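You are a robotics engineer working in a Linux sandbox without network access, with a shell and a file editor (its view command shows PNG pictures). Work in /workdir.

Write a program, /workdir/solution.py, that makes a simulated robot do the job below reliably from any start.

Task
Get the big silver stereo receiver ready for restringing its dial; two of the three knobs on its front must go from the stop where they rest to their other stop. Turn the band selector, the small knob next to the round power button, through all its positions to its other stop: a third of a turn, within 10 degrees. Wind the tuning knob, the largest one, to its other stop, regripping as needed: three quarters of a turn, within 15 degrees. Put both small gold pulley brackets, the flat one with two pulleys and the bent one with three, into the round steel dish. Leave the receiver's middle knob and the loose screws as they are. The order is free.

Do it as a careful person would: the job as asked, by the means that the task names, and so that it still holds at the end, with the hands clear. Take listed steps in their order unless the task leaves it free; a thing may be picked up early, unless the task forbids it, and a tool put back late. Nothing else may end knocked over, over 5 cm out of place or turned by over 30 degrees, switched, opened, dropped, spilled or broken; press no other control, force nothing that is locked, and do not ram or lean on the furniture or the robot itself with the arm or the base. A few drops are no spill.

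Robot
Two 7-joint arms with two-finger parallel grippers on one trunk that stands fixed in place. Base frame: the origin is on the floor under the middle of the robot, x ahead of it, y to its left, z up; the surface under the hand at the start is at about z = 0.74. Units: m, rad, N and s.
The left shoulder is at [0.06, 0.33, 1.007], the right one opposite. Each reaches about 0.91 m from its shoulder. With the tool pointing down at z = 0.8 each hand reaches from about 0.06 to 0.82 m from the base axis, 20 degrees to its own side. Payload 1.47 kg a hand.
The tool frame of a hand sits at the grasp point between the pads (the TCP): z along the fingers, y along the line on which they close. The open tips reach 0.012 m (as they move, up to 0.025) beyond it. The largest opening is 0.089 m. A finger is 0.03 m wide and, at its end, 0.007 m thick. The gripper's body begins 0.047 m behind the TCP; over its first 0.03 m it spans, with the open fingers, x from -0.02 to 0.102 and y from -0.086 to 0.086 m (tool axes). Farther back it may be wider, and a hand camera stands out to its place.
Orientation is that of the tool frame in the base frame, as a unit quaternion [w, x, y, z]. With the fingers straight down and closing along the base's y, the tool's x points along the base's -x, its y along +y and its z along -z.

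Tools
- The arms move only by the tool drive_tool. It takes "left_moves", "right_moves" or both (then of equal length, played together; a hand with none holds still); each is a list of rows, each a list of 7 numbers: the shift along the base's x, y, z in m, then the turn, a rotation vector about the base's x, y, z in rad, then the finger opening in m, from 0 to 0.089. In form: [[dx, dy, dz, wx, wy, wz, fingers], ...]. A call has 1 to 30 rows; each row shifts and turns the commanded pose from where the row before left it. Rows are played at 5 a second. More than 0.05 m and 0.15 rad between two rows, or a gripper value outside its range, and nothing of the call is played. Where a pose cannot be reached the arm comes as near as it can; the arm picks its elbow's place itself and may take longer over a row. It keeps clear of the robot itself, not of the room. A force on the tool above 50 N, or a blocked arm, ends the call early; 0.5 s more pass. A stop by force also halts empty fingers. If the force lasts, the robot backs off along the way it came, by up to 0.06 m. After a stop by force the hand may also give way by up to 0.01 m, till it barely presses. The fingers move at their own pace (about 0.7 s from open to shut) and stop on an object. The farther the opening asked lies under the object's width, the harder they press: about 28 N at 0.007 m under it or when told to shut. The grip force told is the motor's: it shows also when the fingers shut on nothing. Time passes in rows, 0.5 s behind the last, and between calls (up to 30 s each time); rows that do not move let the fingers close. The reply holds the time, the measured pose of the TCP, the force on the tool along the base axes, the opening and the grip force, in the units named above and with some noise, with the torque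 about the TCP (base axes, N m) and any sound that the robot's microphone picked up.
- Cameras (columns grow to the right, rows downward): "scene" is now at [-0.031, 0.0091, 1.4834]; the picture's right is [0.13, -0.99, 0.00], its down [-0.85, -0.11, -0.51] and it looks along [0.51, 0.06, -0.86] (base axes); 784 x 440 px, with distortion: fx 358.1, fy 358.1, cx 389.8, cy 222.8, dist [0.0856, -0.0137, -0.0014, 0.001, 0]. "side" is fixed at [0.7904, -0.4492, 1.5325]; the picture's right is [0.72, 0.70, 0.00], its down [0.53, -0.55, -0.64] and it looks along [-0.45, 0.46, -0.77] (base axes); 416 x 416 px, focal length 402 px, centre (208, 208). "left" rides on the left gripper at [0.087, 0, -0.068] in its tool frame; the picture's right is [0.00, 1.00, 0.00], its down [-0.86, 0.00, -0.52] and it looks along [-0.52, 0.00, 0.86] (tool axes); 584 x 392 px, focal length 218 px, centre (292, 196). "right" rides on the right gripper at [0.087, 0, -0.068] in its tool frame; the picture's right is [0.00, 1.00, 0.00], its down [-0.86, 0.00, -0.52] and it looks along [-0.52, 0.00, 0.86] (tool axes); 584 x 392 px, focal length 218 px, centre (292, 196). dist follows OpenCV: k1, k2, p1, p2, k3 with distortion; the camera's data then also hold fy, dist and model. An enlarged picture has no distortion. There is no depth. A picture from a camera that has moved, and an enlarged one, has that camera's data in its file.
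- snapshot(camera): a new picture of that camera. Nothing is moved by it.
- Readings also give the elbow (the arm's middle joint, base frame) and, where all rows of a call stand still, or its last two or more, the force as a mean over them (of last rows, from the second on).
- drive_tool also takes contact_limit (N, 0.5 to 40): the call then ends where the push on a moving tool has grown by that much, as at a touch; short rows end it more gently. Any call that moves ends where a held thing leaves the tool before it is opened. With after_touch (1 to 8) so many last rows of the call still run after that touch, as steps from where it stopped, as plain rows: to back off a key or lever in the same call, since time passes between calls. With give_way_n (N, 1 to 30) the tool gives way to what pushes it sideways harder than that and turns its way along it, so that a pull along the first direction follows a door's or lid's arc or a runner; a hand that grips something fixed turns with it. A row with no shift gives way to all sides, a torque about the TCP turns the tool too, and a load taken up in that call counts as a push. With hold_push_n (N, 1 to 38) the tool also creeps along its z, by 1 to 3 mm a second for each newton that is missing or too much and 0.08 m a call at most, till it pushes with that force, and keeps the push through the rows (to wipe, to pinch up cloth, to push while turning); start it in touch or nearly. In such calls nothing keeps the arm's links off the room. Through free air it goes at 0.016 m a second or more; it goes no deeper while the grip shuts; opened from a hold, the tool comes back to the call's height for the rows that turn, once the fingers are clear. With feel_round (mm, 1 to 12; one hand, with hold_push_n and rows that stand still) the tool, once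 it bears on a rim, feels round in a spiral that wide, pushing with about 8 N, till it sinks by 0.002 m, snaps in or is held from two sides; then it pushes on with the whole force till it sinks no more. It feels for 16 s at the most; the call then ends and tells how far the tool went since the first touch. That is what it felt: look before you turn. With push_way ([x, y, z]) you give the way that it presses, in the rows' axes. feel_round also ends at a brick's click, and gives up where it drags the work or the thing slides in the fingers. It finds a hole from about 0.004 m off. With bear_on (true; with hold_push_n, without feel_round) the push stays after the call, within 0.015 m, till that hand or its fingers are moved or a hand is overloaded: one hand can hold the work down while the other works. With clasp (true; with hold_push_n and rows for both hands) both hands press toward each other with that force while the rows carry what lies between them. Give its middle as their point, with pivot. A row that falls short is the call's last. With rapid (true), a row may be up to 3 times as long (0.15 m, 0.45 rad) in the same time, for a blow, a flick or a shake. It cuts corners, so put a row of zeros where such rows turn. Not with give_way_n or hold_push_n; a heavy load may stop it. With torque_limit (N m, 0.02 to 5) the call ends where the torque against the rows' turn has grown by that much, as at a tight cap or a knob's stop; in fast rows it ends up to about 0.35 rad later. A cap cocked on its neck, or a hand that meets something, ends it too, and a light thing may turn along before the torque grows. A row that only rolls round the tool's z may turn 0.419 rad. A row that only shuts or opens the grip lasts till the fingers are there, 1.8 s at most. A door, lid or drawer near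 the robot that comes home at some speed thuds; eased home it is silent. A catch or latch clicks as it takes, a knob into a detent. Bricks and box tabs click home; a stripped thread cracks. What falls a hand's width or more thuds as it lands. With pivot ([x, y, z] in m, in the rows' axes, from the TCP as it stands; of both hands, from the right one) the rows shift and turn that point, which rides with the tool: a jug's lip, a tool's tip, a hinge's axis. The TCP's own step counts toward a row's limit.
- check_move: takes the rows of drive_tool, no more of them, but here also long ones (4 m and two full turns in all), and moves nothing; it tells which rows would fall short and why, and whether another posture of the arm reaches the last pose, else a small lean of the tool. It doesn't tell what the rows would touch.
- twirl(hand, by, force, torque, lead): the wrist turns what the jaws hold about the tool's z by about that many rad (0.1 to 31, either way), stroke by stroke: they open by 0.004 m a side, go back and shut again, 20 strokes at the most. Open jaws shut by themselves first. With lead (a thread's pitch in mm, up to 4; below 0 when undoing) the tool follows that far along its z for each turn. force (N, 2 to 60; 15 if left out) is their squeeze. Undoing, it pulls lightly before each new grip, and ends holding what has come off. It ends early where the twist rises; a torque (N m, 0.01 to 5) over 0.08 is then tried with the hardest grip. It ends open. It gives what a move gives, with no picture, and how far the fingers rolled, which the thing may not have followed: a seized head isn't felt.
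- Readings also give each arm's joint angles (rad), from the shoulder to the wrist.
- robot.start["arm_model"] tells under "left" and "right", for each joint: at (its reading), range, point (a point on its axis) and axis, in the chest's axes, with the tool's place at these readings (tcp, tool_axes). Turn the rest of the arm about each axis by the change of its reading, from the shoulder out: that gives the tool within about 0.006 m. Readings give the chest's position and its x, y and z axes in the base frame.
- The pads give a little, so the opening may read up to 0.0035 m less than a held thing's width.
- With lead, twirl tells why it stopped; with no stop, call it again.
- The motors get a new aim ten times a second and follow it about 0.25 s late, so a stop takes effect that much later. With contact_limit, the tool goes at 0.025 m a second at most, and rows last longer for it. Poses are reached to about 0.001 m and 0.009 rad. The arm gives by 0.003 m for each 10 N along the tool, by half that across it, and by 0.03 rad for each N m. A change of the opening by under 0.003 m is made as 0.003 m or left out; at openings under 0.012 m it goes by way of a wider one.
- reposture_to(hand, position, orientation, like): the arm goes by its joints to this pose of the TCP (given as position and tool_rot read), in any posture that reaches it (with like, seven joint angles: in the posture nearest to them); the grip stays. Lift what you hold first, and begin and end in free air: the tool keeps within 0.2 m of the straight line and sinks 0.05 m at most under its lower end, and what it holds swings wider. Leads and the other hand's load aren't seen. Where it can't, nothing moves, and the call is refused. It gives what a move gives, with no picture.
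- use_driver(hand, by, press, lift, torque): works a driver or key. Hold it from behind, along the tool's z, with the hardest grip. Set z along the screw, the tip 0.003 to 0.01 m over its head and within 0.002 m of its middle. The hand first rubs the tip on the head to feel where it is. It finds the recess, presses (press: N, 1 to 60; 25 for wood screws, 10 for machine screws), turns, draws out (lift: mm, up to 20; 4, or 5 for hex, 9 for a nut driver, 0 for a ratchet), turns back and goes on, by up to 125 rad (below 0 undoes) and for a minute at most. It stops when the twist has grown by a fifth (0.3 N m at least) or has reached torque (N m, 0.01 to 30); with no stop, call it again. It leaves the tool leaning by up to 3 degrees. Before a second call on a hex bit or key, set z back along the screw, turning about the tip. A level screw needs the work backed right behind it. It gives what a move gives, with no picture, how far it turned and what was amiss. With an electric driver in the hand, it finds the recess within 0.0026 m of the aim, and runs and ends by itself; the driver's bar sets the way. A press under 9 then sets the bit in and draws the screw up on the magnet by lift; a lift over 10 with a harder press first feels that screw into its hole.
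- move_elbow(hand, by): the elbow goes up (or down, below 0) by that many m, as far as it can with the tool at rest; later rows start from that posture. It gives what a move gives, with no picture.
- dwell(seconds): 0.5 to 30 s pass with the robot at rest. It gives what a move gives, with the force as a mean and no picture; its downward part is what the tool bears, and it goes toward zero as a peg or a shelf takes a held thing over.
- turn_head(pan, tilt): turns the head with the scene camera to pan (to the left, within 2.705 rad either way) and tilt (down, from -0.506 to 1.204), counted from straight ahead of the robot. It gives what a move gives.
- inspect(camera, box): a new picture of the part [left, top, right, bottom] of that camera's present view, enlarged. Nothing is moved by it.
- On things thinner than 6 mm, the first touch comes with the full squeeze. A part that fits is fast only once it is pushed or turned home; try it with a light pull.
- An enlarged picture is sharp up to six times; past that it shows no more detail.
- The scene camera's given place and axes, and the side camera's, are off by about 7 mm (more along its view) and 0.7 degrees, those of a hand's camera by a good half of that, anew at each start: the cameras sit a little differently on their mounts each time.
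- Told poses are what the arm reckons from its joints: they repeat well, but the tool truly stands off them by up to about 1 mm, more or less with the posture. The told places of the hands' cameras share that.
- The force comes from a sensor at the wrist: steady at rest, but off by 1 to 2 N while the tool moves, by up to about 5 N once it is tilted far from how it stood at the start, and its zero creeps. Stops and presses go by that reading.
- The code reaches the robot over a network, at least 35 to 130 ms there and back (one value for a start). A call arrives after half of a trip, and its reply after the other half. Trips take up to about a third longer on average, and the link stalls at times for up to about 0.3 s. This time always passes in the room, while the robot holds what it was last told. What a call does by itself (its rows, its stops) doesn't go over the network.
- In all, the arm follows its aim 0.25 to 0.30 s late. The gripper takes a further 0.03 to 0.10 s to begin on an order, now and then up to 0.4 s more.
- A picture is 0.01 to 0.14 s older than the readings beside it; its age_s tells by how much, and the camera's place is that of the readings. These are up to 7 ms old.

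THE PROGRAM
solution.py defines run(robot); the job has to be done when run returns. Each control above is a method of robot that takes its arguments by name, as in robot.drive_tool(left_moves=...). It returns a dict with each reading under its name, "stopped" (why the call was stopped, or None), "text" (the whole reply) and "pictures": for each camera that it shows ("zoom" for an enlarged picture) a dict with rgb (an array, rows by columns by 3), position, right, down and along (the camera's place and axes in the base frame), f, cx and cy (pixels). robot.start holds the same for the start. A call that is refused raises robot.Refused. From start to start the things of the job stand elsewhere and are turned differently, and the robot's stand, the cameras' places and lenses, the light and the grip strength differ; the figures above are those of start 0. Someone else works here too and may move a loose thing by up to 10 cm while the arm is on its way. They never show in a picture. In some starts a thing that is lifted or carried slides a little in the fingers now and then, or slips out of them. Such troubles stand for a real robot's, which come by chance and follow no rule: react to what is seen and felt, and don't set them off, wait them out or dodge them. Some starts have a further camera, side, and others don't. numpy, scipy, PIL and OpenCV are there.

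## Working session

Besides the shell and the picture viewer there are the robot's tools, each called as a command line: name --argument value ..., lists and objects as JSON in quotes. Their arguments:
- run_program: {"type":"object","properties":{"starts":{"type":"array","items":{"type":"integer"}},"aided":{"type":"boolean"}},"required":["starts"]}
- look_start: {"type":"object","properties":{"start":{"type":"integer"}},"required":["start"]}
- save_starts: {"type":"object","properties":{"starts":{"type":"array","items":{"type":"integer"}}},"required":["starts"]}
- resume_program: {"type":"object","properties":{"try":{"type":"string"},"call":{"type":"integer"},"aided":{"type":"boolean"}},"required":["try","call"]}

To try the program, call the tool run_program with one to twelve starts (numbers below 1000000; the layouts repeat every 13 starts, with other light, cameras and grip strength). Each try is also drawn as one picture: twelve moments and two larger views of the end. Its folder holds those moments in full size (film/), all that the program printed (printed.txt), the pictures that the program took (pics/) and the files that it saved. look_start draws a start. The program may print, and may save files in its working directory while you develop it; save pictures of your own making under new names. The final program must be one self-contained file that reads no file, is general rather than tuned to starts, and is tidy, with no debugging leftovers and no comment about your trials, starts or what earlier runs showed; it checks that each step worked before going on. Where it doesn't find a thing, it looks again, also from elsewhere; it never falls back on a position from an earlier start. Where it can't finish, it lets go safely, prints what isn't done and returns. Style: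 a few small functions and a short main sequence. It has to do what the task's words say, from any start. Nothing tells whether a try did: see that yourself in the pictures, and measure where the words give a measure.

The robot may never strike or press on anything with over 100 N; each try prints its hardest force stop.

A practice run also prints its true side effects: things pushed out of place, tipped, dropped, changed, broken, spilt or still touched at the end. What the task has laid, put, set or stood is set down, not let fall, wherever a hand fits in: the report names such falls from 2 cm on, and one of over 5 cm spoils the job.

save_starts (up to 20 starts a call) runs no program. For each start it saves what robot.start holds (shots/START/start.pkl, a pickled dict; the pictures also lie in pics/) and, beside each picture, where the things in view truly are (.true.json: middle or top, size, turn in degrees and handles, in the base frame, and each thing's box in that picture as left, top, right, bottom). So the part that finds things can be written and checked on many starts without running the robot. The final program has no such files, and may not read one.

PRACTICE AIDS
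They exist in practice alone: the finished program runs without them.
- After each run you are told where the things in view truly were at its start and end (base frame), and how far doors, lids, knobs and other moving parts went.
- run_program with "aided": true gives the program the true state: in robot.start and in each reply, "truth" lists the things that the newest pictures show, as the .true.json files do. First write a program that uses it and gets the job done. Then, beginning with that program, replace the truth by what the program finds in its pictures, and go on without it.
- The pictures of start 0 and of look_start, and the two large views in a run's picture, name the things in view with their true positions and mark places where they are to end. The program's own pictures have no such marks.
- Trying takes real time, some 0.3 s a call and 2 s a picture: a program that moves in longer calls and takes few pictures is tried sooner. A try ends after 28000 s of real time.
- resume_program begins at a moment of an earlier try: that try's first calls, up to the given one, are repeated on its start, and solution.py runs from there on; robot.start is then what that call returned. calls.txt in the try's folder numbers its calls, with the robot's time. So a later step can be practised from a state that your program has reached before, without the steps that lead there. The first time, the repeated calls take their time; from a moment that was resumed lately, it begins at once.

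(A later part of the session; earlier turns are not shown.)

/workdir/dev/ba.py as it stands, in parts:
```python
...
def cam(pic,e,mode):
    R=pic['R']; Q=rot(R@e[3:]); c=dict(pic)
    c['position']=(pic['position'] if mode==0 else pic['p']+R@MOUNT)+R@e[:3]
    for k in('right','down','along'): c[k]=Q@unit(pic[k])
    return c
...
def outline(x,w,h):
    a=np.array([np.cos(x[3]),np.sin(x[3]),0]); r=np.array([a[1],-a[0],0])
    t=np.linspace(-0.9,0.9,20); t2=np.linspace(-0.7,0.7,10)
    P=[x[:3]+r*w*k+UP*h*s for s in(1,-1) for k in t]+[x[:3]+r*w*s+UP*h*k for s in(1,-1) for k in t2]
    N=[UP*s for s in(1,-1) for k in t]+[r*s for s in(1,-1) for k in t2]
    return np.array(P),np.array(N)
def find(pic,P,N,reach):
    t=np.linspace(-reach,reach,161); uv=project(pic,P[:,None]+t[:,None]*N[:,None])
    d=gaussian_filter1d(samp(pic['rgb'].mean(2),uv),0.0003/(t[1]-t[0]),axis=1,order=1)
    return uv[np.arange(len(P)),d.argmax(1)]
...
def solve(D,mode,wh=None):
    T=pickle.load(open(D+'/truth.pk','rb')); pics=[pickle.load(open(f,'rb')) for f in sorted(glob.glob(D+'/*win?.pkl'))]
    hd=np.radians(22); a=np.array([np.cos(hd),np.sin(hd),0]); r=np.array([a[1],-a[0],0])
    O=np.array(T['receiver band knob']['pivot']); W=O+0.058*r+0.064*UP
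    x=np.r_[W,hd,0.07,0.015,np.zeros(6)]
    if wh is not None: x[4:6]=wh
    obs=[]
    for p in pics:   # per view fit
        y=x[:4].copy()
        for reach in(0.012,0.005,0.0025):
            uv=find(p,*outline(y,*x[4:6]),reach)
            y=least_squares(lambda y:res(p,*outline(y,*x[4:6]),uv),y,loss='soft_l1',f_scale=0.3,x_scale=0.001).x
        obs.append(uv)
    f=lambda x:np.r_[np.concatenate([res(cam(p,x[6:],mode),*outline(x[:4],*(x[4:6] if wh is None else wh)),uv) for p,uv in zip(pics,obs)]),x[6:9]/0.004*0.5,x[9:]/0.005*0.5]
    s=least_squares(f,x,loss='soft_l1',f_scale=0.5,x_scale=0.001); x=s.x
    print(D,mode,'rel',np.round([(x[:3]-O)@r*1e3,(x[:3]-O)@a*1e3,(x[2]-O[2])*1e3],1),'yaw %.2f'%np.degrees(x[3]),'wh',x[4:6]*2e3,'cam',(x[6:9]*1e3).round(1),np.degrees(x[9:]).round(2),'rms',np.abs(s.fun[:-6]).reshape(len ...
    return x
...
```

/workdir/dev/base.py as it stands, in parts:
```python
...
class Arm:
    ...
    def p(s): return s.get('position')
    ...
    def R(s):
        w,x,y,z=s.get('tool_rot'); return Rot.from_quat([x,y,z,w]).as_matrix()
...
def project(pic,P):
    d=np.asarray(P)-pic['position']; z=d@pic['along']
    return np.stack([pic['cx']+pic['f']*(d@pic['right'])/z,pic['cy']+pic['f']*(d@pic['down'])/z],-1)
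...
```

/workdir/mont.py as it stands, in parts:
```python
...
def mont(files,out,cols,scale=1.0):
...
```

```bash
cd /workdir; python3 - <<'E'
s=open('dev/ba.py').read()
s=s.replace("""        y=x[:4].copy()
        for reach in(0.012,0.005,0.0025):""","""        y=x[:4].copy()
        g=cv2.GaussianBlur(p['rgb'].mean(2),(0,0),3); u,v=project(p,y[:3]); 
        n,lab,stt,cen=cv2.connectedComponentsWithStats((g<0.25*np.median(g)).astype(np.uint8))
        k=1+np.argmin(np.hypot(*(cen[1:]-[u,v]).T)+1e3*(stt[1:,4]<3000))
        vv,uu=np.nonzero(lab==k); d=p['along']+((uu-p['cx'])/p['f'])[:,None]*p['right']+((vv-p['cy'])/p['f'])[:,None]*p['down']
        Q=p['position']+d*(((y[:3]-p['position'])@a)/(d@a))[:,None]; y[:3]=(Q.min(0)+Q.max(0))/2
        for reach in(0.005,0.0025,0.002):""")
open('dev/ba.py','w').write(s)
E
python3 dev/ba.py
```

```text
runs/004_start3 0 rel [58.7 -1.7 62.8] yaw 21.61 wh [140.0134  30.2913] cam [3.7 2.1 1.3] [-0.36 -0.48 -0.18] rms [0.12 0.16 0.22 0.2  0.16 0.23]
runs/004_start3 1 rel [59.1 -1.5 63.3] yaw 21.56 wh [139.727   30.2944] cam [3.4 2.7 0.4] [-0.28 -0.36 -0.1 ] rms [0.13 0.25 0.2  0.19 0.27 0.28]
runs/004_start7 0 rel [58.1 -1.6 62. ] yaw 21.88 wh [139.6305  29.6626] cam [-1.9 -2.4  0.3] [-0.15 -0.3  -0.1 ] rms [0.1  0.22 0.19 0.13 0.15 0.31]
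runs/004_start7 1 rel [57.7 -0.9 62.6] yaw 22.17 wh [139.5496  29.6862] cam [-2.3 -2.4 -0.7] [-0.15 -0.23 -0.32] rms [0.11 0.32 0.21 0.13 0.18 0.34]
runs/005_start10 0 rel [59.6 -2.2 61.3] yaw 21.82 wh [142.0868  30.2187] cam [0.9 2.  7. ] [-0.22 -0.59  0.03] rms [0.18 0.27 1.05 0.35 0.21 0.4 ]
runs/005_start10 1 rel [59.1 -2.6 61.7] yaw 21.82 wh [142.7027  30.3819] cam [1.7 2.8 5.1] [ 0.01 -0.57  0.15] rms [0.2  0.28 0.86 0.28 0.26 0.42]
runs/005_start14 0 rel [57.8 -0.8 61.7] yaw 21.57 wh [138.8699  29.4325] cam [ 0.4  4.7 -0.7] [-0.33  0.18  0.36] rms [0.15 0.28 0.32 0.16 0.14 0.36]
runs/005_start14 1 rel [58.1 -1.2 62.1] yaw 21.89 wh [139.1769  29.412 ] cam [ 1.1  4.4 -1.5] [-0.25 -0.03  0.17] rms [0.15 0.34 0.31 0.18 0.18 0.32]
runs/005_start17 0 rel [58.8 -1.1 63. ] yaw 21.98 wh [139.8164  29.8396] cam [-1.8 -2.   5.7] [-0.22  0.07  0.17] rms [0.14 0.28 0.18 0.19 0.16 0.31]
runs/005_start17 1 rel [58.4 -0.9 62.9] yaw 21.91 wh [140.2086  29.8794] cam [-0.9 -2.4  4.9] [-0.28 -0.03  0.2 ] rms [0.15 0.26 0.2  0.23 0.19 0.29]
runs/005_start22 0 rel [59.6  0.2 62.3] yaw 21.38 wh [138.9885  29.5145] cam [ 4.   2.7 -6.5] [-0.2  -0.    0.63] rms [0.21 0.23 0.19 0.18 0.24 0.32]
runs/005_start22 1 rel [59.  -0.4 62.2] yaw 21.46 wh [138.8164  29.4396] cam [ 4.2  2.5 -6.3] [-0.24 -0.1   0.56] rms [0.21 0.23 0.25 0.19 0.2  0.35]
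runs/005_start6 0 rel [58.5 -0.  62. ] yaw 22.30 wh [140.5088  29.7131] cam [-4.1  0.1  4.7] [-0.04 -0.41 -0.  ] rms [0.1  0.33 0.31 0.11 0.16 0.62]
runs/005_start6 1 rel [57.7  0.3 62.1] yaw 22.29 wh [140.1592  29.6111] cam [-4.6  0.1  4.7] [-0.08 -0.42 -0.01] rms [0.12 0.24 0.34 0.16 0.11 0.62]
```

```bash
cd /workdir; cat > dev/fing.py <<'E'
from ba import *
data=[]
for D in sorted(glob.glob('runs/00[45]_*')):
    x=solve(D,0,np.array([0.07,0.015]))
    pickle.dump(x,open(D+'/ba.pk','wb'))
    for f in sorted(glob.glob(D+'/*fing[LC].pkl'))[1:]:
        data.append((f,pickle.load(open(f,'rb')),x[6:]))
def fing(m):
    xt,yi,yo,zt=m; P=[];N=[];Tg=[]
    for s in(1,-1):
        for k in np.linspace(-0.011,0.010,8): P.append([k,s*yi,zt]);N.append([0,-s,0]);Tg.append([1,0,0])
        for k in np.linspace(0.0475,0.0505,6): P.append([xt,s*k,zt]);N.append([0.7,0,0.7]);Tg.append([0,1,0])
        for k in np.linspace(0.008,-0.003,6): P.append([xt,s*yo,k]);N.append([0,s,0]);Tg.append([0,0,1])
    return map(np.array,(P,N,Tg))
def world(pic,m):
    P,N,Tg=fing(m); R=pic['R']; return pic['p']+P@R.T,N@R.T,Tg@R.T
def res2(pic,P,N,T,uv):
    p=project(pic,P); t=project(pic,P+1e-3*T)-p; t/=np.linalg.norm(t,axis=1)[:,None]
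    d=uv-p; return (d[:,0]*t[:,1]-d[:,1]*t[:,0])/pic['f']*0.1*1000
m=np.array([0.015,0.0444,0.0514,0.012]); ims=[]
for reach in(0.004,0.002):
    obs=[find(cam(p,e,0),*world(p,m)[:2],reach) for f,p,e in data]
    s=least_squares(lambda m:np.concatenate([res2(cam(p,e,0),*world(p,m),uv) for (f,p,e),uv in zip(data,obs)]),m,loss='soft_l1',f_scale=0.5,x_scale=0.001); m=s.x; print(m*1e3)
for (f,p,e),uv in zip(data,obs):
    s=least_squares(lambda e:res2(cam(p,np.r_[e,0,0,0],0),*world(p,m),uv),np.zeros(3),loss='soft_l1',f_scale=0.2,x_scale=0.001)
    s2=least_squares(lambda d:res2(cam(p,np.r_[d,e[3:]],0),*world(p,m),uv),np.zeros(3),loss='soft_l1',f_scale=0.2,x_scale=0.001)
    print(f[8:],(s.x*1e3).round(1),'with rot',(s2.x*1e3).round(1),'ba',(e[:3]*1e3).round(1),np.abs(s.fun).mean().round(2))
    im=p['rgb'][...,::-1].copy()
    for q in uv: cv2.circle(im,tuple(int(k) for k in q),1,(0,0,255),-1)
    for q in project(cam(p,np.r_[s.x,0,0,0],0),world(p,m)[0]): cv2.circle(im,tuple(int(k) for k in q),1,(0,255,0),-1)
    ims.append(im[120:330])
sys.path.insert(0,'.');from mont import mont; mont(ims[2:8],'v/a.png',2,1.3)
E
python3 dev/fing.py | cut -c1-150
```

```text
runs/004_start3 0 rel [58.7 -1.8 62.7] yaw 21.60 wh [210.1555 150.3011] cam [3.9 2.1 1.5] [-0.36 -0.55 -0.17] rms [0.14 0.2  0.21 0.21 0.16 0.26]
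runs/004_start7 0 rel [58.  -1.5 62. ] yaw 21.87 wh [173.9718  66.7166] cam [-1.9 -2.4 -0.3] [-0.15 -0.24 -0.08] rms [0.15 0.23 0.21 0.18 0.19 0.28]
runs/005_start10 0 rel [59.5 -2.2 61.4] yaw 21.72 wh [288.9844  34.5722] cam [-0.4  1.7  9.6] [-0.32 -0.58  0.06] rms [0.17 0.27 1.1  0.36 0.25 0.37]
runs/005_start14 0 rel [57.8 -0.7 61.7] yaw 21.53 wh [20.9111 53.6495] cam [ 0.8  4.8 -2.4] [-0.33  0.28  0.4 ] rms [0.18 0.3  0.28 0.22 0.2  0.33]
runs/005_start17 0 rel [58.8 -1.1 63. ] yaw 21.97 wh [109.34    19.7001] cam [-1.7 -2.   5.4] [-0.23  0.09  0.17] rms [0.15 0.26 0.18 0.21 0.18 0.3 ]
runs/005_start22 0 rel [59.6  0.3 62.3] yaw 21.38 wh [ 11.5855 222.0645] cam [ 4.3  2.7 -8. ] [-0.19  0.09  0.63] rms [0.2  0.27 0.21 0.22 0.25 0.3 ]
runs/005_start6 0 rel [58.5  0.  62. ] yaw 22.28 wh [183.8127  -3.8181] cam [-4.6  0.1  5.1] [-0.05 -0.33  0.02] rms [0.18 0.29 0.35 0.2  0.26 0.6 ]
[11.5649 46.3594 53.1278 14.7077]
[11.6226 46.2187 53.3331 14.3973]
_start3/09_fingL.pkl [ 2.1  3.  -0.1] with rot [2.9 2.1 0.8] ba [3.9 2.1 1.5] 0.49
_start7/09_fingL.pkl [-3.2 -2.  -0.9] with rot [-2.9 -2.5 -0.5] ba [-1.9 -2.4 -0.3] 0.42
_start10/02_fingC.pkl [-0.8  2.3  8.4] with rot [-0.3  2.   9.5] ba [-0.4  1.7  9.6] 0.72
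_start10/10_fingL.pkl [-1.5  2.5  9.2] with rot [-0.9  2.2 10.1] ba [-0.4  1.7  9.6] 0.77
_start14/02_fingC.pkl [ 0.7  4.6 -1. ] with rot [ 0.4  4.7 -1.6] ba [ 0.8  4.8 -2.4] 0.37
_start14/10_fingL.pkl [ 0.8  4.8 -1.3] with rot [ 0.5  5.  -1.9] ba [ 0.8  4.8 -2.4] 0.46
_start17/02_fingC.pkl [-1.4 -1.1  6.3] with rot [-1.4 -1.2  6.1] ba [-1.7 -2.   5.4] 0.35
_start17/10_fingL.pkl [-1.8 -1.   6.3] with rot [-1.9 -1.1  6.2] ba [-1.7 -2.   5.4] 0.66
_start22/02_fingC.pkl [ 4.4  3.  -8.1] with rot [ 4.4  3.8 -8.3] ba [ 4.3  2.7 -8. ] 0.31
_start22/10_fingL.pkl [ 4.9  3.  -8.5] with rot [ 4.9  3.7 -8.7] ba [ 4.3  2.7 -8. ] 0.51
_start6/02_fingC.pkl [-4.8  0.6  4.1] with rot [-4.4  0.6  4.6] ba [-4.6  0.1  5.1] 0.53
_start6/10_fingL.pkl [-5.3  0.5  4. ] with rot [-4.9  0.5  4.5] ba [-4.6  0.1  5.1] 0.48
```

View /workdir/v/a.png

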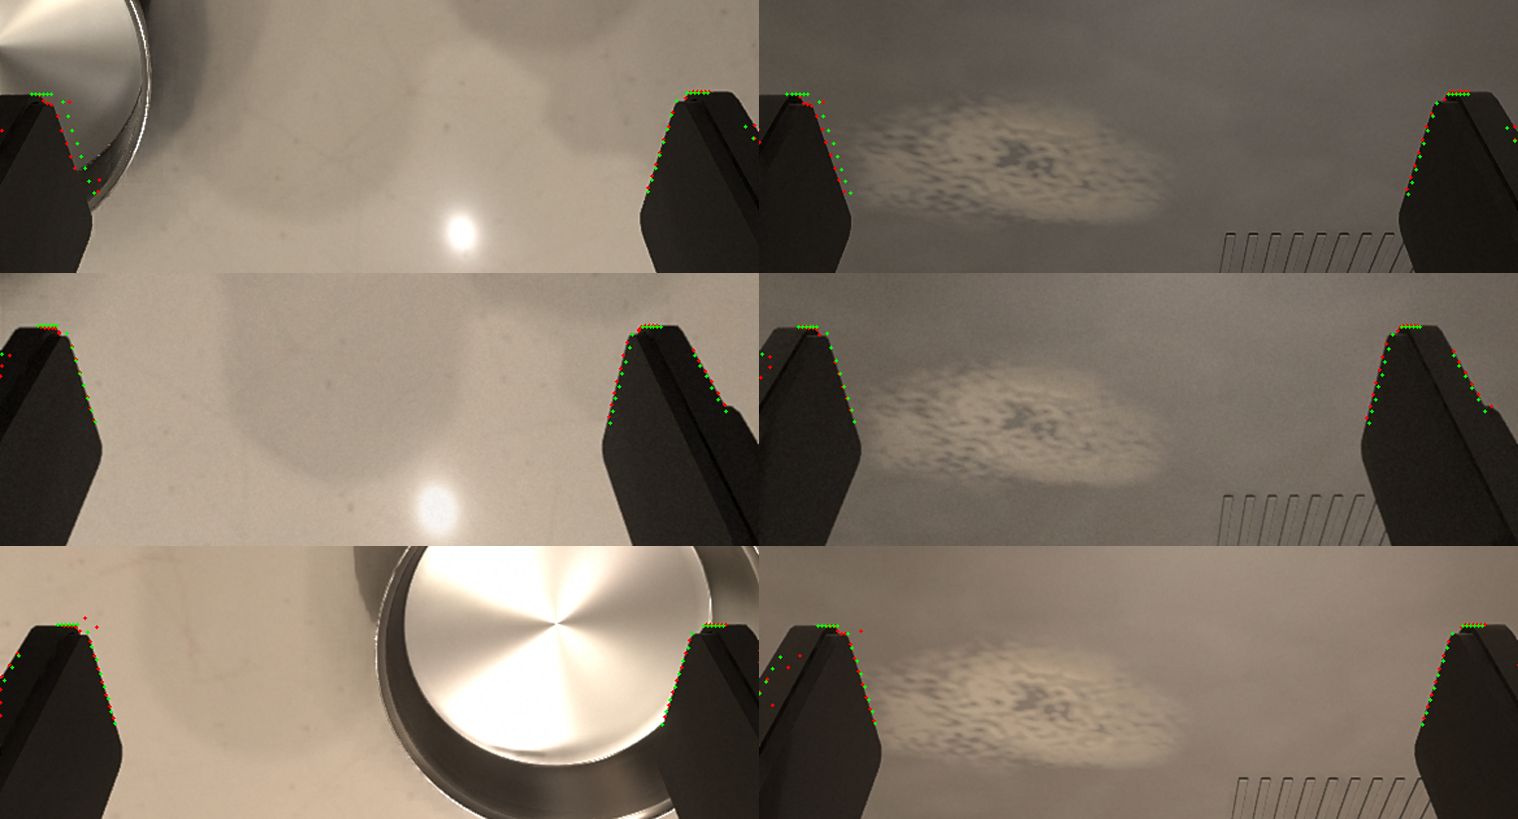

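```bash
cd /workdir; mkdir -p src; cat > src/a_head.py <<'E'
"""Get the stereo receiver ready for restringing its dial.

The left hand turns the band selector and the tuning knob to their other stops,
the right hand puts the two gold pulley brackets into the steel dish.
Lengths are in m and angles in rad, in the robot's base frame.
"""
from collections import namedtuple

import cv2
import numpy as np
from scipy.ndimage import gaussian_filter1d, map_coordinates
from scipy.optimize import least_squares
from scipy.spatial.transform import Rotation

UP = np.array([0.0, 0.0, 1.0])
BENCH = 0.74                                # rough height of the bench; the receiver tells the exact one

# The hand, in the tool's axes.
CAMERA_PLACE = np.array([0.087, 0.0, -0.068])
CAMERA_VIEW = np.array([-0.517, 0.0, 0.856])
FINGER_CORNER = np.array([-0.015, 0.0, 0.024])   # tip corner on the side away from the camera
FINGER_REACH = 0.025
WIDE_OPEN = 0.089
WRIST_RANGE = 2.8

# The receiver's front, measured from the middle of its black dial window.
WINDOW_HALF = (0.070, 0.015)
WINDOW_HEIGHT = 0.1123                      # over the bench
FRONT_SPAN = (-0.225, 0.185)                # its left and right end
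Knob = namedtuple("Knob", "name right up depth diameter mark_radius stops")
KNOBS = (                                   # stops: where the index mark points, clockwise from the top
    Knob("band selector", -0.0585, -0.0623, 0.0205, 0.030, 0.0107, np.radians([-135, -15])),
    Knob("tuning knob", 0.1165, -0.0483, 0.0205, 0.047, 0.0170, np.radians([-135, 135])),
)

DISH_RADIUS, DISH_FLOOR_RADIUS, DISH_HEIGHT = 0.074, 0.062, 0.042

Panel = namedtuple("Panel", "centre heading")       # heading: the way into the receiver's front
Bracket = namedtuple("Bracket", "centre yaw length width")


class Trouble(Exception):
    """A step didn't work."""


# ---------------------------------------------------------------- geometry

def level(heading):
    """The level unit vector with this heading."""
    return np.array([np.cos(heading), np.sin(heading), 0.0])


def rotation(vector):
    return Rotation.from_rotvec(vector).as_matrix()


def wrapped(angle, period=2 * np.pi):
    return (angle + period / 2) % period - period / 2


def tool_axes(heading, dip=np.pi / 2):
    """The fingers point along heading, dip below level; the camera is behind and below them."""
    z = level(heading) * np.cos(dip) - UP * np.sin(dip)
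    y = level(heading + np.pi / 2)
    return np.column_stack([np.cross(y, z), y, z])


def grid(centre, spans, step):
    """Points round centre, step apart, as far as spans along x, y and z."""
    ticks = [step * np.arange(-round(span / step), round(span / step) + 1) for span in spans]
    return np.asarray(centre) + np.stack(np.meshgrid(*ticks, indexing="ij"), -1)

E
cat > src/b_see.py <<'E'

# ---------------------------------------------------------------- seeing

def project(picture, points):
    """Pixel places of points in a picture without distortion."""
    rays = np.asarray(points) - picture["position"]
    scale = picture["f"] / np.maximum(rays @ picture["along"], 1e-3)
    return np.stack([picture["cx"] + scale * (rays @ picture["right"]),
                     picture["cy"] + scale * (rays @ picture["down"])], -1)


def sample(picture, image, points):
    """Values of an image (one channel of the picture's size) at points; nan outside it."""
    pixels = project(picture, points) - 0.5
    return map_coordinates(image, [pixels[..., 1], pixels[..., 0]], order=1, cval=np.nan)


def log_grey(picture):
    return np.log(cv2.GaussianBlur(picture["rgb"].mean(2), (0, 0), 0.7) + 10)


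def edge_steps(picture, outline, shifts, gap):
    """For each shift of an outline and each of its points: how much lighter it is outside than inside."""
    points, normals = outline[:2]
    grey, steps = log_grey(picture), []
    for part in np.array_split(shifts, 1 + len(shifts) // 5000):
        at = part[:, None] + points
        steps.append(sample(picture, grey, at + gap * normals) - sample(picture, grey, at - gap * normals))
    return np.nan_to_num(np.concatenate(steps))


def best_shift(picture, outline, shifts, gap, full=0.6):
    """The shift that lays an outline best round a dark shape, and its score (1: the full contrast all round)."""
    shifts = shifts.reshape(-1, 3)
    scores = np.minimum(edge_steps(picture, outline, shifts, gap), full).mean(1) / full
    return shifts[scores.argmax()], scores.max()


def edge_pixels(picture, outline, reach):
    """Where the picture gets lighter most steeply across each point of an outline."""
    points, normals = outline[:2]
    across = points[:, None] + np.linspace(-reach, reach, 101)[:, None] * normals[:, None]
    profile = np.nan_to_num(sample(picture, picture["rgb"].mean(2), across))
    rise = gaussian_filter1d(profile, 0.0003 / (reach / 50), axis=1, order=1)
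    return project(picture, across[np.arange(len(points)), rise.argmax(1)])


def edge_errors(picture, outline, pixels):
    """How far, in mrad, the pixels lie off the lines of an outline."""
    points, _, tangents = outline
    on_line = project(picture, points)
    way = project(picture, points + 0.001 * tangents) - on_line
    off = pixels - on_line
    return 1000 * (off[:, 0] * way[:, 1] - off[:, 1] * way[:, 0]) / np.hypot(*way.T) / picture["f"]


def fit_outline(pictures, outline_at, guess, reaches):
    """Fit outline_at(values) to the pictures' edges. Gives the values and the share of points that fit."""
    for reach in reaches:
        seen = [(picture, edge_pixels(picture, outline_at(guess), reach)) for picture in pictures]
        fit = least_squares(lambda x: np.concatenate([edge_errors(p, outline_at(x), px) for p, px in seen]),
                            guess, loss="soft_l1", f_scale=2.0, x_scale=0.001)
        guess = fit.x
    return guess, np.mean(np.abs(fit.fun) < 6.0)


def polyline(*sides):
    """Points, outward normals and tangents of straight sides given as (from, to, normal, count)."""
    rows = [(point, normal, np.subtract(end, start) / np.linalg.norm(np.subtract(end, start)))
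            for start, end, normal, count in sides for point in np.linspace(start, end, count)]
    return tuple(np.array(column, float) for column in zip(*rows))


def finger_outline(position, axes):
    """The open fingertips as the hand's camera sees them: pad edge, tip and back of each."""
    sides = []
    for s in (1, -1):
        sides += [([-0.010, s * 0.0462, 0.0144], [0.008, s * 0.0462, 0.0144], [0, -s, 0], 8),
                  ([0.0116, s * 0.0485, 0.0144], [0.0116, s * 0.0520, 0.0144], [0.7, 0, 0.7], 6),
                  ([0.0116, s * 0.0533, 0.0080], [0.0116, s * 0.0533, -0.002], [0, s, 0], 6)]
    points, normals, tangents = (part @ axes.T for part in polyline(*sides))
    return position + points, normals, tangents


def window_outline(centre, heading):
    right = level(heading - np.pi / 2)
    half_width, half_height = WINDOW_HALF[0] * right, WINDOW_HALF[1] * UP
    sides = []
    for s in (1, -1):
        sides += [(s * half_height - 0.9 * half_width, s * half_height + 0.9 * half_width, s * UP, 12),
                  (s * half_width - 0.6 * half_height, s * half_width + 0.6 * half_height, s * right, 6)]
    points, normals, tangents = polyline(*sides)
    return centre + points, normals, tangents


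def find_window(picture):
    """The receiver's panel, roughly, from its dial window anywhere over the bench; None if not seen."""
    places = grid([0.62, 0.0, BENCH + WINDOW_HEIGHT], (0.36, 0.66, 0), 0.006).reshape(-1, 3)
    grey = log_grey(picture)
    places = places[sample(picture, grey, places) < np.median(grey) - 0.9]
    if not len(places):
        return None
    tries = [(*best_shift(picture, window_outline(0, heading), places, 0.008, full=1.2), heading)
             for heading in np.radians(np.arange(-60, 61, 3))]
    centre, score, heading = max(tries, key=lambda found: found[1])
    return Panel(centre, heading) if score > 0.7 else None


def find_dish(picture, around, span):
    """The middle of the dish's foot within span of a point on the bench; None if not seen."""
    rays = np.array([level(angle) for angle in np.linspace(0, 2 * np.pi, 48, endpoint=False)])
    rim = (DISH_RADIUS * rays + DISH_HEIGHT * UP, rays)
    for step, gap in ((0.005, 0.006), (0.001, 0.003)):
        around, score = best_shift(picture, rim, grid(around, (span, span, 0), step), gap, full=0.35)
        span = 0.008
    return around if score > 0.4 else None


def gold_mask(picture, points):
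    """Which points (a level grid) look gold against the bench's own colour."""
    colour = np.log(cv2.GaussianBlur(picture["rgb"].astype(np.float32), (0, 0), 0.8) + 12)
    red, green, blue = (sample(picture, colour[..., k], points) for k in range(3))
    yellowness, redness = (red + green) / 2 - blue, red - green
    plain = green >= np.nanmedian(green)
    yellowness, redness = yellowness - np.median(yellowness[plain]), redness - np.median(redness[plain])
    return (yellowness > 0.22) & (np.abs(redness) < 0.05 + 0.25 * yellowness)


def find_brackets(picture, around, span, step):
    """Gold things of a bracket's size within span of a point on the bench."""
    points = grid(around + 0.009 * UP, (span, span, 0), step)[:, :, 0]
    mask = gold_mask(picture, points).astype(np.uint8)
    for operation, size in ((cv2.MORPH_OPEN, 0.002), (cv2.MORPH_CLOSE, 0.004)):
        size = 2 * round(size / step / 2) + 1
        mask = cv2.morphologyEx(mask, operation, cv2.getStructuringElement(cv2.MORPH_ELLIPSE, (size, size)))
    found = []
    for contour in cv2.findContours(mask, cv2.RETR_EXTERNAL, cv2.CHAIN_APPROX_NONE)[0]:
        corners = points[0, 0, :2] + step * cv2.boxPoints(cv2.minAreaRect(contour))[:, ::-1]
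        short, long = sorted([corners[1] - corners[0], corners[2] - corners[1]], key=np.linalg.norm)
        length, width = np.linalg.norm(long), np.linalg.norm(short)
        if cv2.contourArea(contour) * step ** 2 > 0.0003 and 0.03 < length < 0.09 and 0.008 < width < 0.06:
            found.append(Bracket(np.append(corners.mean(0), around[2]), np.arctan2(long[1], long[0]), length, width))
    return found


def mark_angle(picture, face, heading, knob):
    """Where the black index mark on a knob's face points, clockwise from the top; None if not seen."""
    right = level(heading - np.pi / 2)
    angles = np.radians(np.arange(-180, 180, 1.0))
    ways = np.sin(angles)[:, None] * right + np.cos(angles)[:, None] * UP
    spots = face + (knob.mark_radius + np.linspace(-0.002, 0.002, 17))[:, None, None] * ways
    grey = log_grey(picture)
    inner, outer = (sample(picture, grey, spots[:, :, None] + radius * ways[::30]) for radius in (0.0006, 0.0022))
    darkness = np.nan_to_num(np.sort(outer, -1)[..., 1] - inner.max(-1)).max(0)
    best = darkness.argmax()
    if darkness[best] < 0.15:
        return None
    near = best + np.arange(-8, 9)
    weights = np.maximum(darkness[near % 360] - darkness[best] / 2, 0)
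    return wrapped(np.radians(np.average(near, weights=weights) - 180))

E
cat > dev/t1.py <<'E'
import sys,glob,pickle,time,json,warnings
exec(open('/workdir/src/a_head.py').read()+open('/workdir/src/b_see.py').read())
np.set_printoptions(precision=1,suppress=True,linewidth=200)
sys.path.insert(0,'/workdir'); from mont import mont
def ld(D,pat): return [pickle.load(open(f,'rb')) for f in sorted(glob.glob(f'{D}/*_{pat}.pkl'))]
def undist(p):
    K=np.array([[p['f'],0,p['cx']-.5],[0,p['f'],p['cy']-.5],[0,0,1]]); q=dict(p); q['rgb']=cv2.undistort(p['rgb'],K,np.array(p['dist'],float)); return q
def calib(p):
    R=p['R']; sh,sc=best_shift(p,finger_outline(p['p'],R),grid([0,0,0],(0.01,0.01,0.012),0.001),0.001)
    x,q=fit_outline([p],lambda x:finger_outline(p['p']+x,R),sh,(0.0015,0.001))
    return -R.T@x,sc,q
def fix(p,e): q=dict(p); q['position']=p['position']+p['R']@e; return q
DS=sorted(glob.glob('/workdir/runs/00[45]_*'))
E
cat > dev/t2.py <<'E'
exec(open('/workdir/dev/t1.py').read())
for D in DS:
    T=pickle.load(open(D+'/truth.pk','rb')); ba=pickle.load(open(D+'/ba.pk','rb')); print(D[14:])
    t=time.time(); e,sc,q=calib(ld(D,'fingL')[-1]); eR,scR,qR=calib(ld(D,'fingR')[-1])
    print('  cal',e*1e3,ba[6:9]*1e3,round(sc,2),q,'R',eR*1e3,round(scR,2),qR,'%.1fs'%(time.time()-t))
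    sc=undist(ld(D,'scene')[0]); t=time.time(); P=find_window(sc); print('  win',(P.centre-ba[:3])*1e3,np.degrees(P.heading).round(),'%.1fs'%(time.time()-t),end=' ')
    ws=[fix(p,e) for p in ld(D,'win?')]
    c,s=best_shift(ws[0],window_outline(0,P.heading),grid(P.centre,(0.03,0.03,0.03),0.003),0.004)
    x=np.r_[c,P.heading]
    for use in([0],[0,1],[0,1,2]):
        x,q=fit_outline([ws[k] for k in use],lambda x:window_outline(x[:3],x[3]),x,(0.006,0.003,0.002)); print((x[:3]-ba[:3])*1e3,np.degrees(x[3]).round(1),round(q,2),end=' | ')
    print()
    for kn,nm in zip(KNOBS,('band','tuning')):
        O=x[:3]+kn.right*level(x[3]-np.pi/2)+kn.up*UP
        p=fix(ld(D,nm+'prez')[0],e); m=mark_angle(p,O-kn.depth*level(x[3]),x[3],kn)
        print('  ',nm,(O-T[f'receiver {nm} knob']['pivot'])*1e3,None if m is None else np.degrees(m).round(1),end='')
    dish=np.array(T['steel parts dish']['centre']); dish[2]=0.74
    t=time.time(); d=find_dish(sc,np.array([0.5,0,0.74]),0.6); print('\n   dish',None if d is None else (d-dish)*1e3,'%.1fs'%(time.time()-t),end=' ')
    for p in ld(D,'dishhi')+ld(D,'dish')+ld(D,'dishoff'):
        d=find_dish(fix(p,eR),dish,0.15); print(None if d is None else (d-dish)[:2]*1e3,end=' ')
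    print('\n   brk',end=' ')
    B=[np.array(T[n+' pulley bracket']['centre']) for n in('three','two')]
    for p in ld(D,'scene[LR]')+ld(D,'survey'):
        print([(int(min(np.linalg.norm((b.centre-c)[:2]) for c in B)*1e3),int(b.length*1e3),int(b.width*1e3)) for b in find_brackets(p,np.array([0.5,0,0.74]),0.6,0.0015)],end=' ')
    print()
E
python3 dev/t2.py
```

```text
004_start3
  cal [1.5 3.1 0.3] [3.9 2.1 1.5] 0.86 0.9 R [ 3.7 -3.4 -2.9] 0.92 0.975 0.1s
  win [-10.3   0.1  -0.4] 24.0 0.4s [ 0.3 -1.1  0.4] 21.7 1.0 | [ 0.5 -0.3  0.6] 21.4 1.0 | [ 0.4 -0.5  0.9] 21.5 1.0 | 
   band [-0.7 -1.2  1.3] -134.5   tuning [-1.6 -2.   1.3] -133.5
   dish [701. 496.   0.] 0.3s [2. 0.] [ 7. -9.] None None 
   brk [(16, 50, 18)] [(6, 48, 42), (16, 49, 15)] [(4, 46, 32)] 
004_start7
  cal [-3.7 -2.  -0.6] [-1.9 -2.4 -0.3] 0.89 0.875 R [-4.  -1.3  5.9] 0.69 0.825 0.1s
  win [-18.3  -6.6   0.3] 24.0 0.3s [ 1.1 -0.1  0.1] 21.7 1.0 | [0.6 0.3 0.7] 21.6 1.0 | [ 0.7 -0.   0.8] 21.8 1.0 | 
   band [-0.7 -0.1  0.5] -132.7   tuning [-0.7 -0.6  0.5] -134.1
   dish [596. -75.   0.] 0.3s [2. 2.] [1. 0.] [ 1. 11.] None 
   brk [] [(14, 54, 30)] [(5, 51, 22)] 
005_start10
  cal [-1.5  3.2  9.4] [-0.4  1.7  9.6] 0.72 0.7 R [-0.4  0.5  2.6] 0.81 0.875 0.1s
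  win [-22.3  -7.1   0.9] 24.0 0.3s [-0.6 -0.2 -1.4] 22.0 1.0 | [-0.4  0.3 -1.1] 21.9 0.99 | [-0.6  0.4 -0.7] 21.8 1.0 | 
   band [-2.1 -1.2 -1.6] -130.3   tuning [-2.1 -1.7 -1.6] -131.6
   dish [ 534. -130.    0.] 0.3s [ 3. -2.] [-3.  6.] [ 4. 17.] None 
   brk [(19, 43, 14)] [(12, 54, 31)] [(8, 55, 27)] 
005_start14
  cal [ 0.8  5.  -1.6] [ 0.8  4.8 -2.4] 0.85 0.825 R [-5.3  0.2  5.8] 0.65 0.775 0.1s
  win [-23.   -7.2   0.6] 24.0 0.3s [ 1.3 -0.3  0.2] 22.7 1.0 | [0.7 0.3 0.2] 22.0 1.0 | [ 0.4 -0.4  0.6] 22.2 1.0 | 
   band [-0.7 -0.  -0. ] -132.9   tuning [ 0.4 -0.1 -0. ] -134.1
   dish [694. 577.   0.] 0.2s [4. 1.] [23. 14.] [68. 30.] [71. 17.] 
   brk [(24, 48, 11)] [(15, 50, 35), (26, 44, 11)] [(2, 55, 28), (8, 42, 12)] 
005_start17
  cal [-1.8 -0.8  6.2] [-1.7 -2.   5.4] 0.77 0.725 R [-0.4  5.6 -5.4] 0.88 0.95 0.1s
  win [-11.   -4.   -0.7] 21.0 0.3s [ 0.6  0.8 -0.6] 22.6 1.0 | [-0.3  0.9 -0.3] 22.1 1.0 | [ 0.   0.8 -0.3] 22.3 1.0 | 
   band [-1.2 -0.1  0.4] -133.3   tuning [0.4 0.1 0.4] -133.1
   dish [ 550. -304.    0.] 0.3s [-8. -1.] [-5.  7.] [-3.  5.] [59. 58.] 
   brk [(16, 51, 14)] [(10, 57, 33), (16, 51, 14)] [(4, 53, 26), (21, 39, 11)] 
005_start22
  cal [ 4.2  3.4 -8.5] [ 4.3  2.7 -8. ] 1.0 1.0 R [ 0.1 -5.9 -4.3] 0.85 0.875 0.1s
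  win [ 5.4 -7.8  0. ] 21.0 0.3s [-0.1  1.1  0.6] 22.1 1.0 | [-0.3  0.9  0.7] 22.2 1.0 | [-0.5  0.7  0.9] 22.3 1.0 | 
   band [-0.  -0.3  0.9] -135.0   tuning [ 1.3 -0.2  0.9] -134.2
   dish [559.  15.   0.] 0.2s [-5. -3.] None [ 1. -2.] None 
   brk [(6, 57, 14)] [(7, 56, 14), (2, 56, 25)] [(10, 51, 25)] 
005_start6
  cal [-5.2  0.6  4. ] [-4.6  0.1  5.1] 0.7 0.8 R [-2.2  1.9  0.8] 0.84 0.925 0.1s
  win [10.1  9.2  0.3] 21.0 0.3s [-1.2 -0.1 -0. ] 22.3 1.0 | [-1.1 -0.1  0.4] 22.3 1.0 | [-1.  -0.1  0.5] 22.4 1.0 | 
   band [-1.4 -0.2  0.3] -132.5   tuning [ 0.2 -0.1  0.3] -133.5
   dish [ 609. -321.    0.] 0.3s [2. 0.] None None None 
   brk [(6, 45, 16)] [(7, 47, 17), (3, 57, 26)] [(6, 50, 25)] 
```

```bash
cd /workdir; python3 - <<'E'
s=open('src/b_see.py').read()
i=s.index('def find_dish'); j=s.index('def gold_mask')
s=s[:i]+'''def circle_scores(picture, points, radius, step):
    """For each point of a level grid: how much of a circle round it runs along edges of the picture."""
    top_view = sample(picture, log_grey(picture), points).astype(np.float32)
    slope_x, slope_y = np.gradient(top_view)
    slope = np.nan_to_num(slope_x + 1j * slope_y)
    direction = slope ** 2 / (np.abs(slope) ** 2 + 0.04 ** 2)       # the angle doubled: either side may be the dark one
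    offsets = grid(np.zeros(3), (radius + 0.006, radius + 0.006, 0), step)[:, :, 0] @ [1, 1j, 0]
    ring = np.exp(-0.5 * ((np.abs(offsets) - radius) / 0.0015) ** 2)
    kernel = ring / ring.sum() * np.exp(2j * np.angle(offsets))
    return sum(cv2.filter2D(part(direction), -1, part(kernel), borderType=cv2.BORDER_CONSTANT)
               for part in (np.real, np.imag))


def find_dish(picture, around, span, step=0.0015):
    """The middle of the dish's floor, from its rim and its floor's edge, within span of a point on the bench."""
    points = grid(around, (span + DISH_RADIUS, span + DISH_RADIUS, 0), step)[:, :, 0]
    scores = (0.7 * circle_scores(picture, points + DISH_HEIGHT * UP, DISH_RADIUS, step)
              + 0.3 * circle_scores(picture, points, DISH_FLOOR_RADIUS, step))
    best = np.unravel_index(scores.argmax(), scores.shape)
    DBG.append((scores.max(),scores[np.linalg.norm(points-points[best],axis=-1)>0.03].max()))
    return points[best] if scores[best] > 0.2 else None


'''+s[j:]
open('src/b_see.py','w').write(s)
E
cat > dev/t3.py <<'E'
DBG=[]
exec(open('/workdir/dev/t1.py').read())
RR=[];ims=[]
for D in DS:
    T=pickle.load(open(D+'/truth.pk','rb')); eR,scR,qR=calib(ld(D,'fingR')[-1]); sc=undist(ld(D,'scene')[0])
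    dish=np.array(T['steel parts dish']['centre']); dish[2]=0.74
    t=time.time(); d=find_dish(sc,np.array([0.5,0,0.74]),0.55); print(D[14:],None if d is None else (d-dish)[:2]*1e3,(np.array(DBG[-1])*100).astype(int),'%.1fs'%(time.time()-t),end=' ')
    for p in ld(D,'dishhi')+ld(D,'dish')+ld(D,'dishoff'):
        dish[:2]=[t for t in p['truth'] if 'dish' in t['name']][0]['centre'][:2]
        d=find_dish(fix(p,eR),dish,0.15); print(None if d is None else (d-dish)[:2]*1e3,(np.array(DBG[-1])*100).astype(int),end=' ')
    print()
    p=fix(ld(D,'dishhi')[0],eR); pts=grid(dish,(0.09,0.09,0),0.0015)[:,:,0]
    RR.append([[circle_scores(p,pts+h*UP,r,0.0015).max() for r in np.arange(0.054,0.08,0.002)] for h in(0.001,0.042)])
    # gold
    for nm in('two','three'):
        c=np.array(T[nm+' pulley bracket']['centre'])
        for p in (ld(D,'sceneR')[0] if c[1]<0.03 else ld(D,'sceneL')[0],fix(ld(D,nm[:3]+'z')[0],eR)):
            pts=grid([c[0],c[1],0.749],(0.05,0.05,0),0.0007)[:,:,0]
            im=np.nan_to_num(np.dstack([sample(p,p['rgb'][...,k].astype(float),pts) for k in(2,1,0)])).astype(np.uint8)
            m=gold_mask(p,pts); ims+=[im,np.dstack([m*255]*3).astype(np.uint8)]
print(np.arange(54,80,2)); print(np.mean(RR,0)*100)
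mont(ims,'/workdir/v/a.png',8,1.1)
E
python3 dev/t3.py
```

```text
004_start3 [-11.5  -4.5] [67 39] 0.2s [-1.5  1.5] [56 20] [-1.5  1.5] [40 20] [-1.5  3. ] [46 17] [-19.5   4.5] [21 20] 
004_start7 [-6. -5.] [62 33] 0.2s [-3.   1.5] [59 17] [-1.5  1.5] [38 15] [-1.5  0. ] [43 17] [-1.5  3. ] [22 17] 
005_start10 [-14.5  -5. ] [58 38] 0.2s [ 0.  -1.5] [51 22] [ 0.  -1.5] [33 14] [0. 0.] [42 17] [ 0.  -1.5] [21 16] 
005_start14 [-14.  -4.] [64 33] 0.2s [0.  1.5] [55 22] [-3.  -1.5] [36 14] [ 1.5 -1.5] [28 17] [0. 0.] [29 17] 
005_start17 [-7.5 -0.5] [64 38] 0.2s [ 0. -3.] [59 28] [-1.5  0. ] [36 19] [ 1.5 -3. ] [44 22] [72.  61.5] [24 24] 
005_start22 [ 4.5 -5. ] [53 33] 0.2s [1.5 0. ] [52 24] [1.5 0. ] [35 16] [1.5 0. ] [51 14] [1.5 0. ] [20 17] 
005_start6 [5.5 6. ] [61 40] 0.2s [-3.  0.] [54 21] [-3.  0.] [31 20] [0.  1.5] [40 22] [ 66.  -40.5] [22 22] 
[54 56 58 60 62 64 66 68 70 72 74 76 78]
[[29.5 32.1 36.1 40.2 48.6 65.4 75.7 68.  52.2 51.3 50.3 46.7 45.6]
 [68.4 72.5 53.6 52.  50.6 49.7 52.9 56.6 63.6 60.3 58.5 46.8 37.8]]
```

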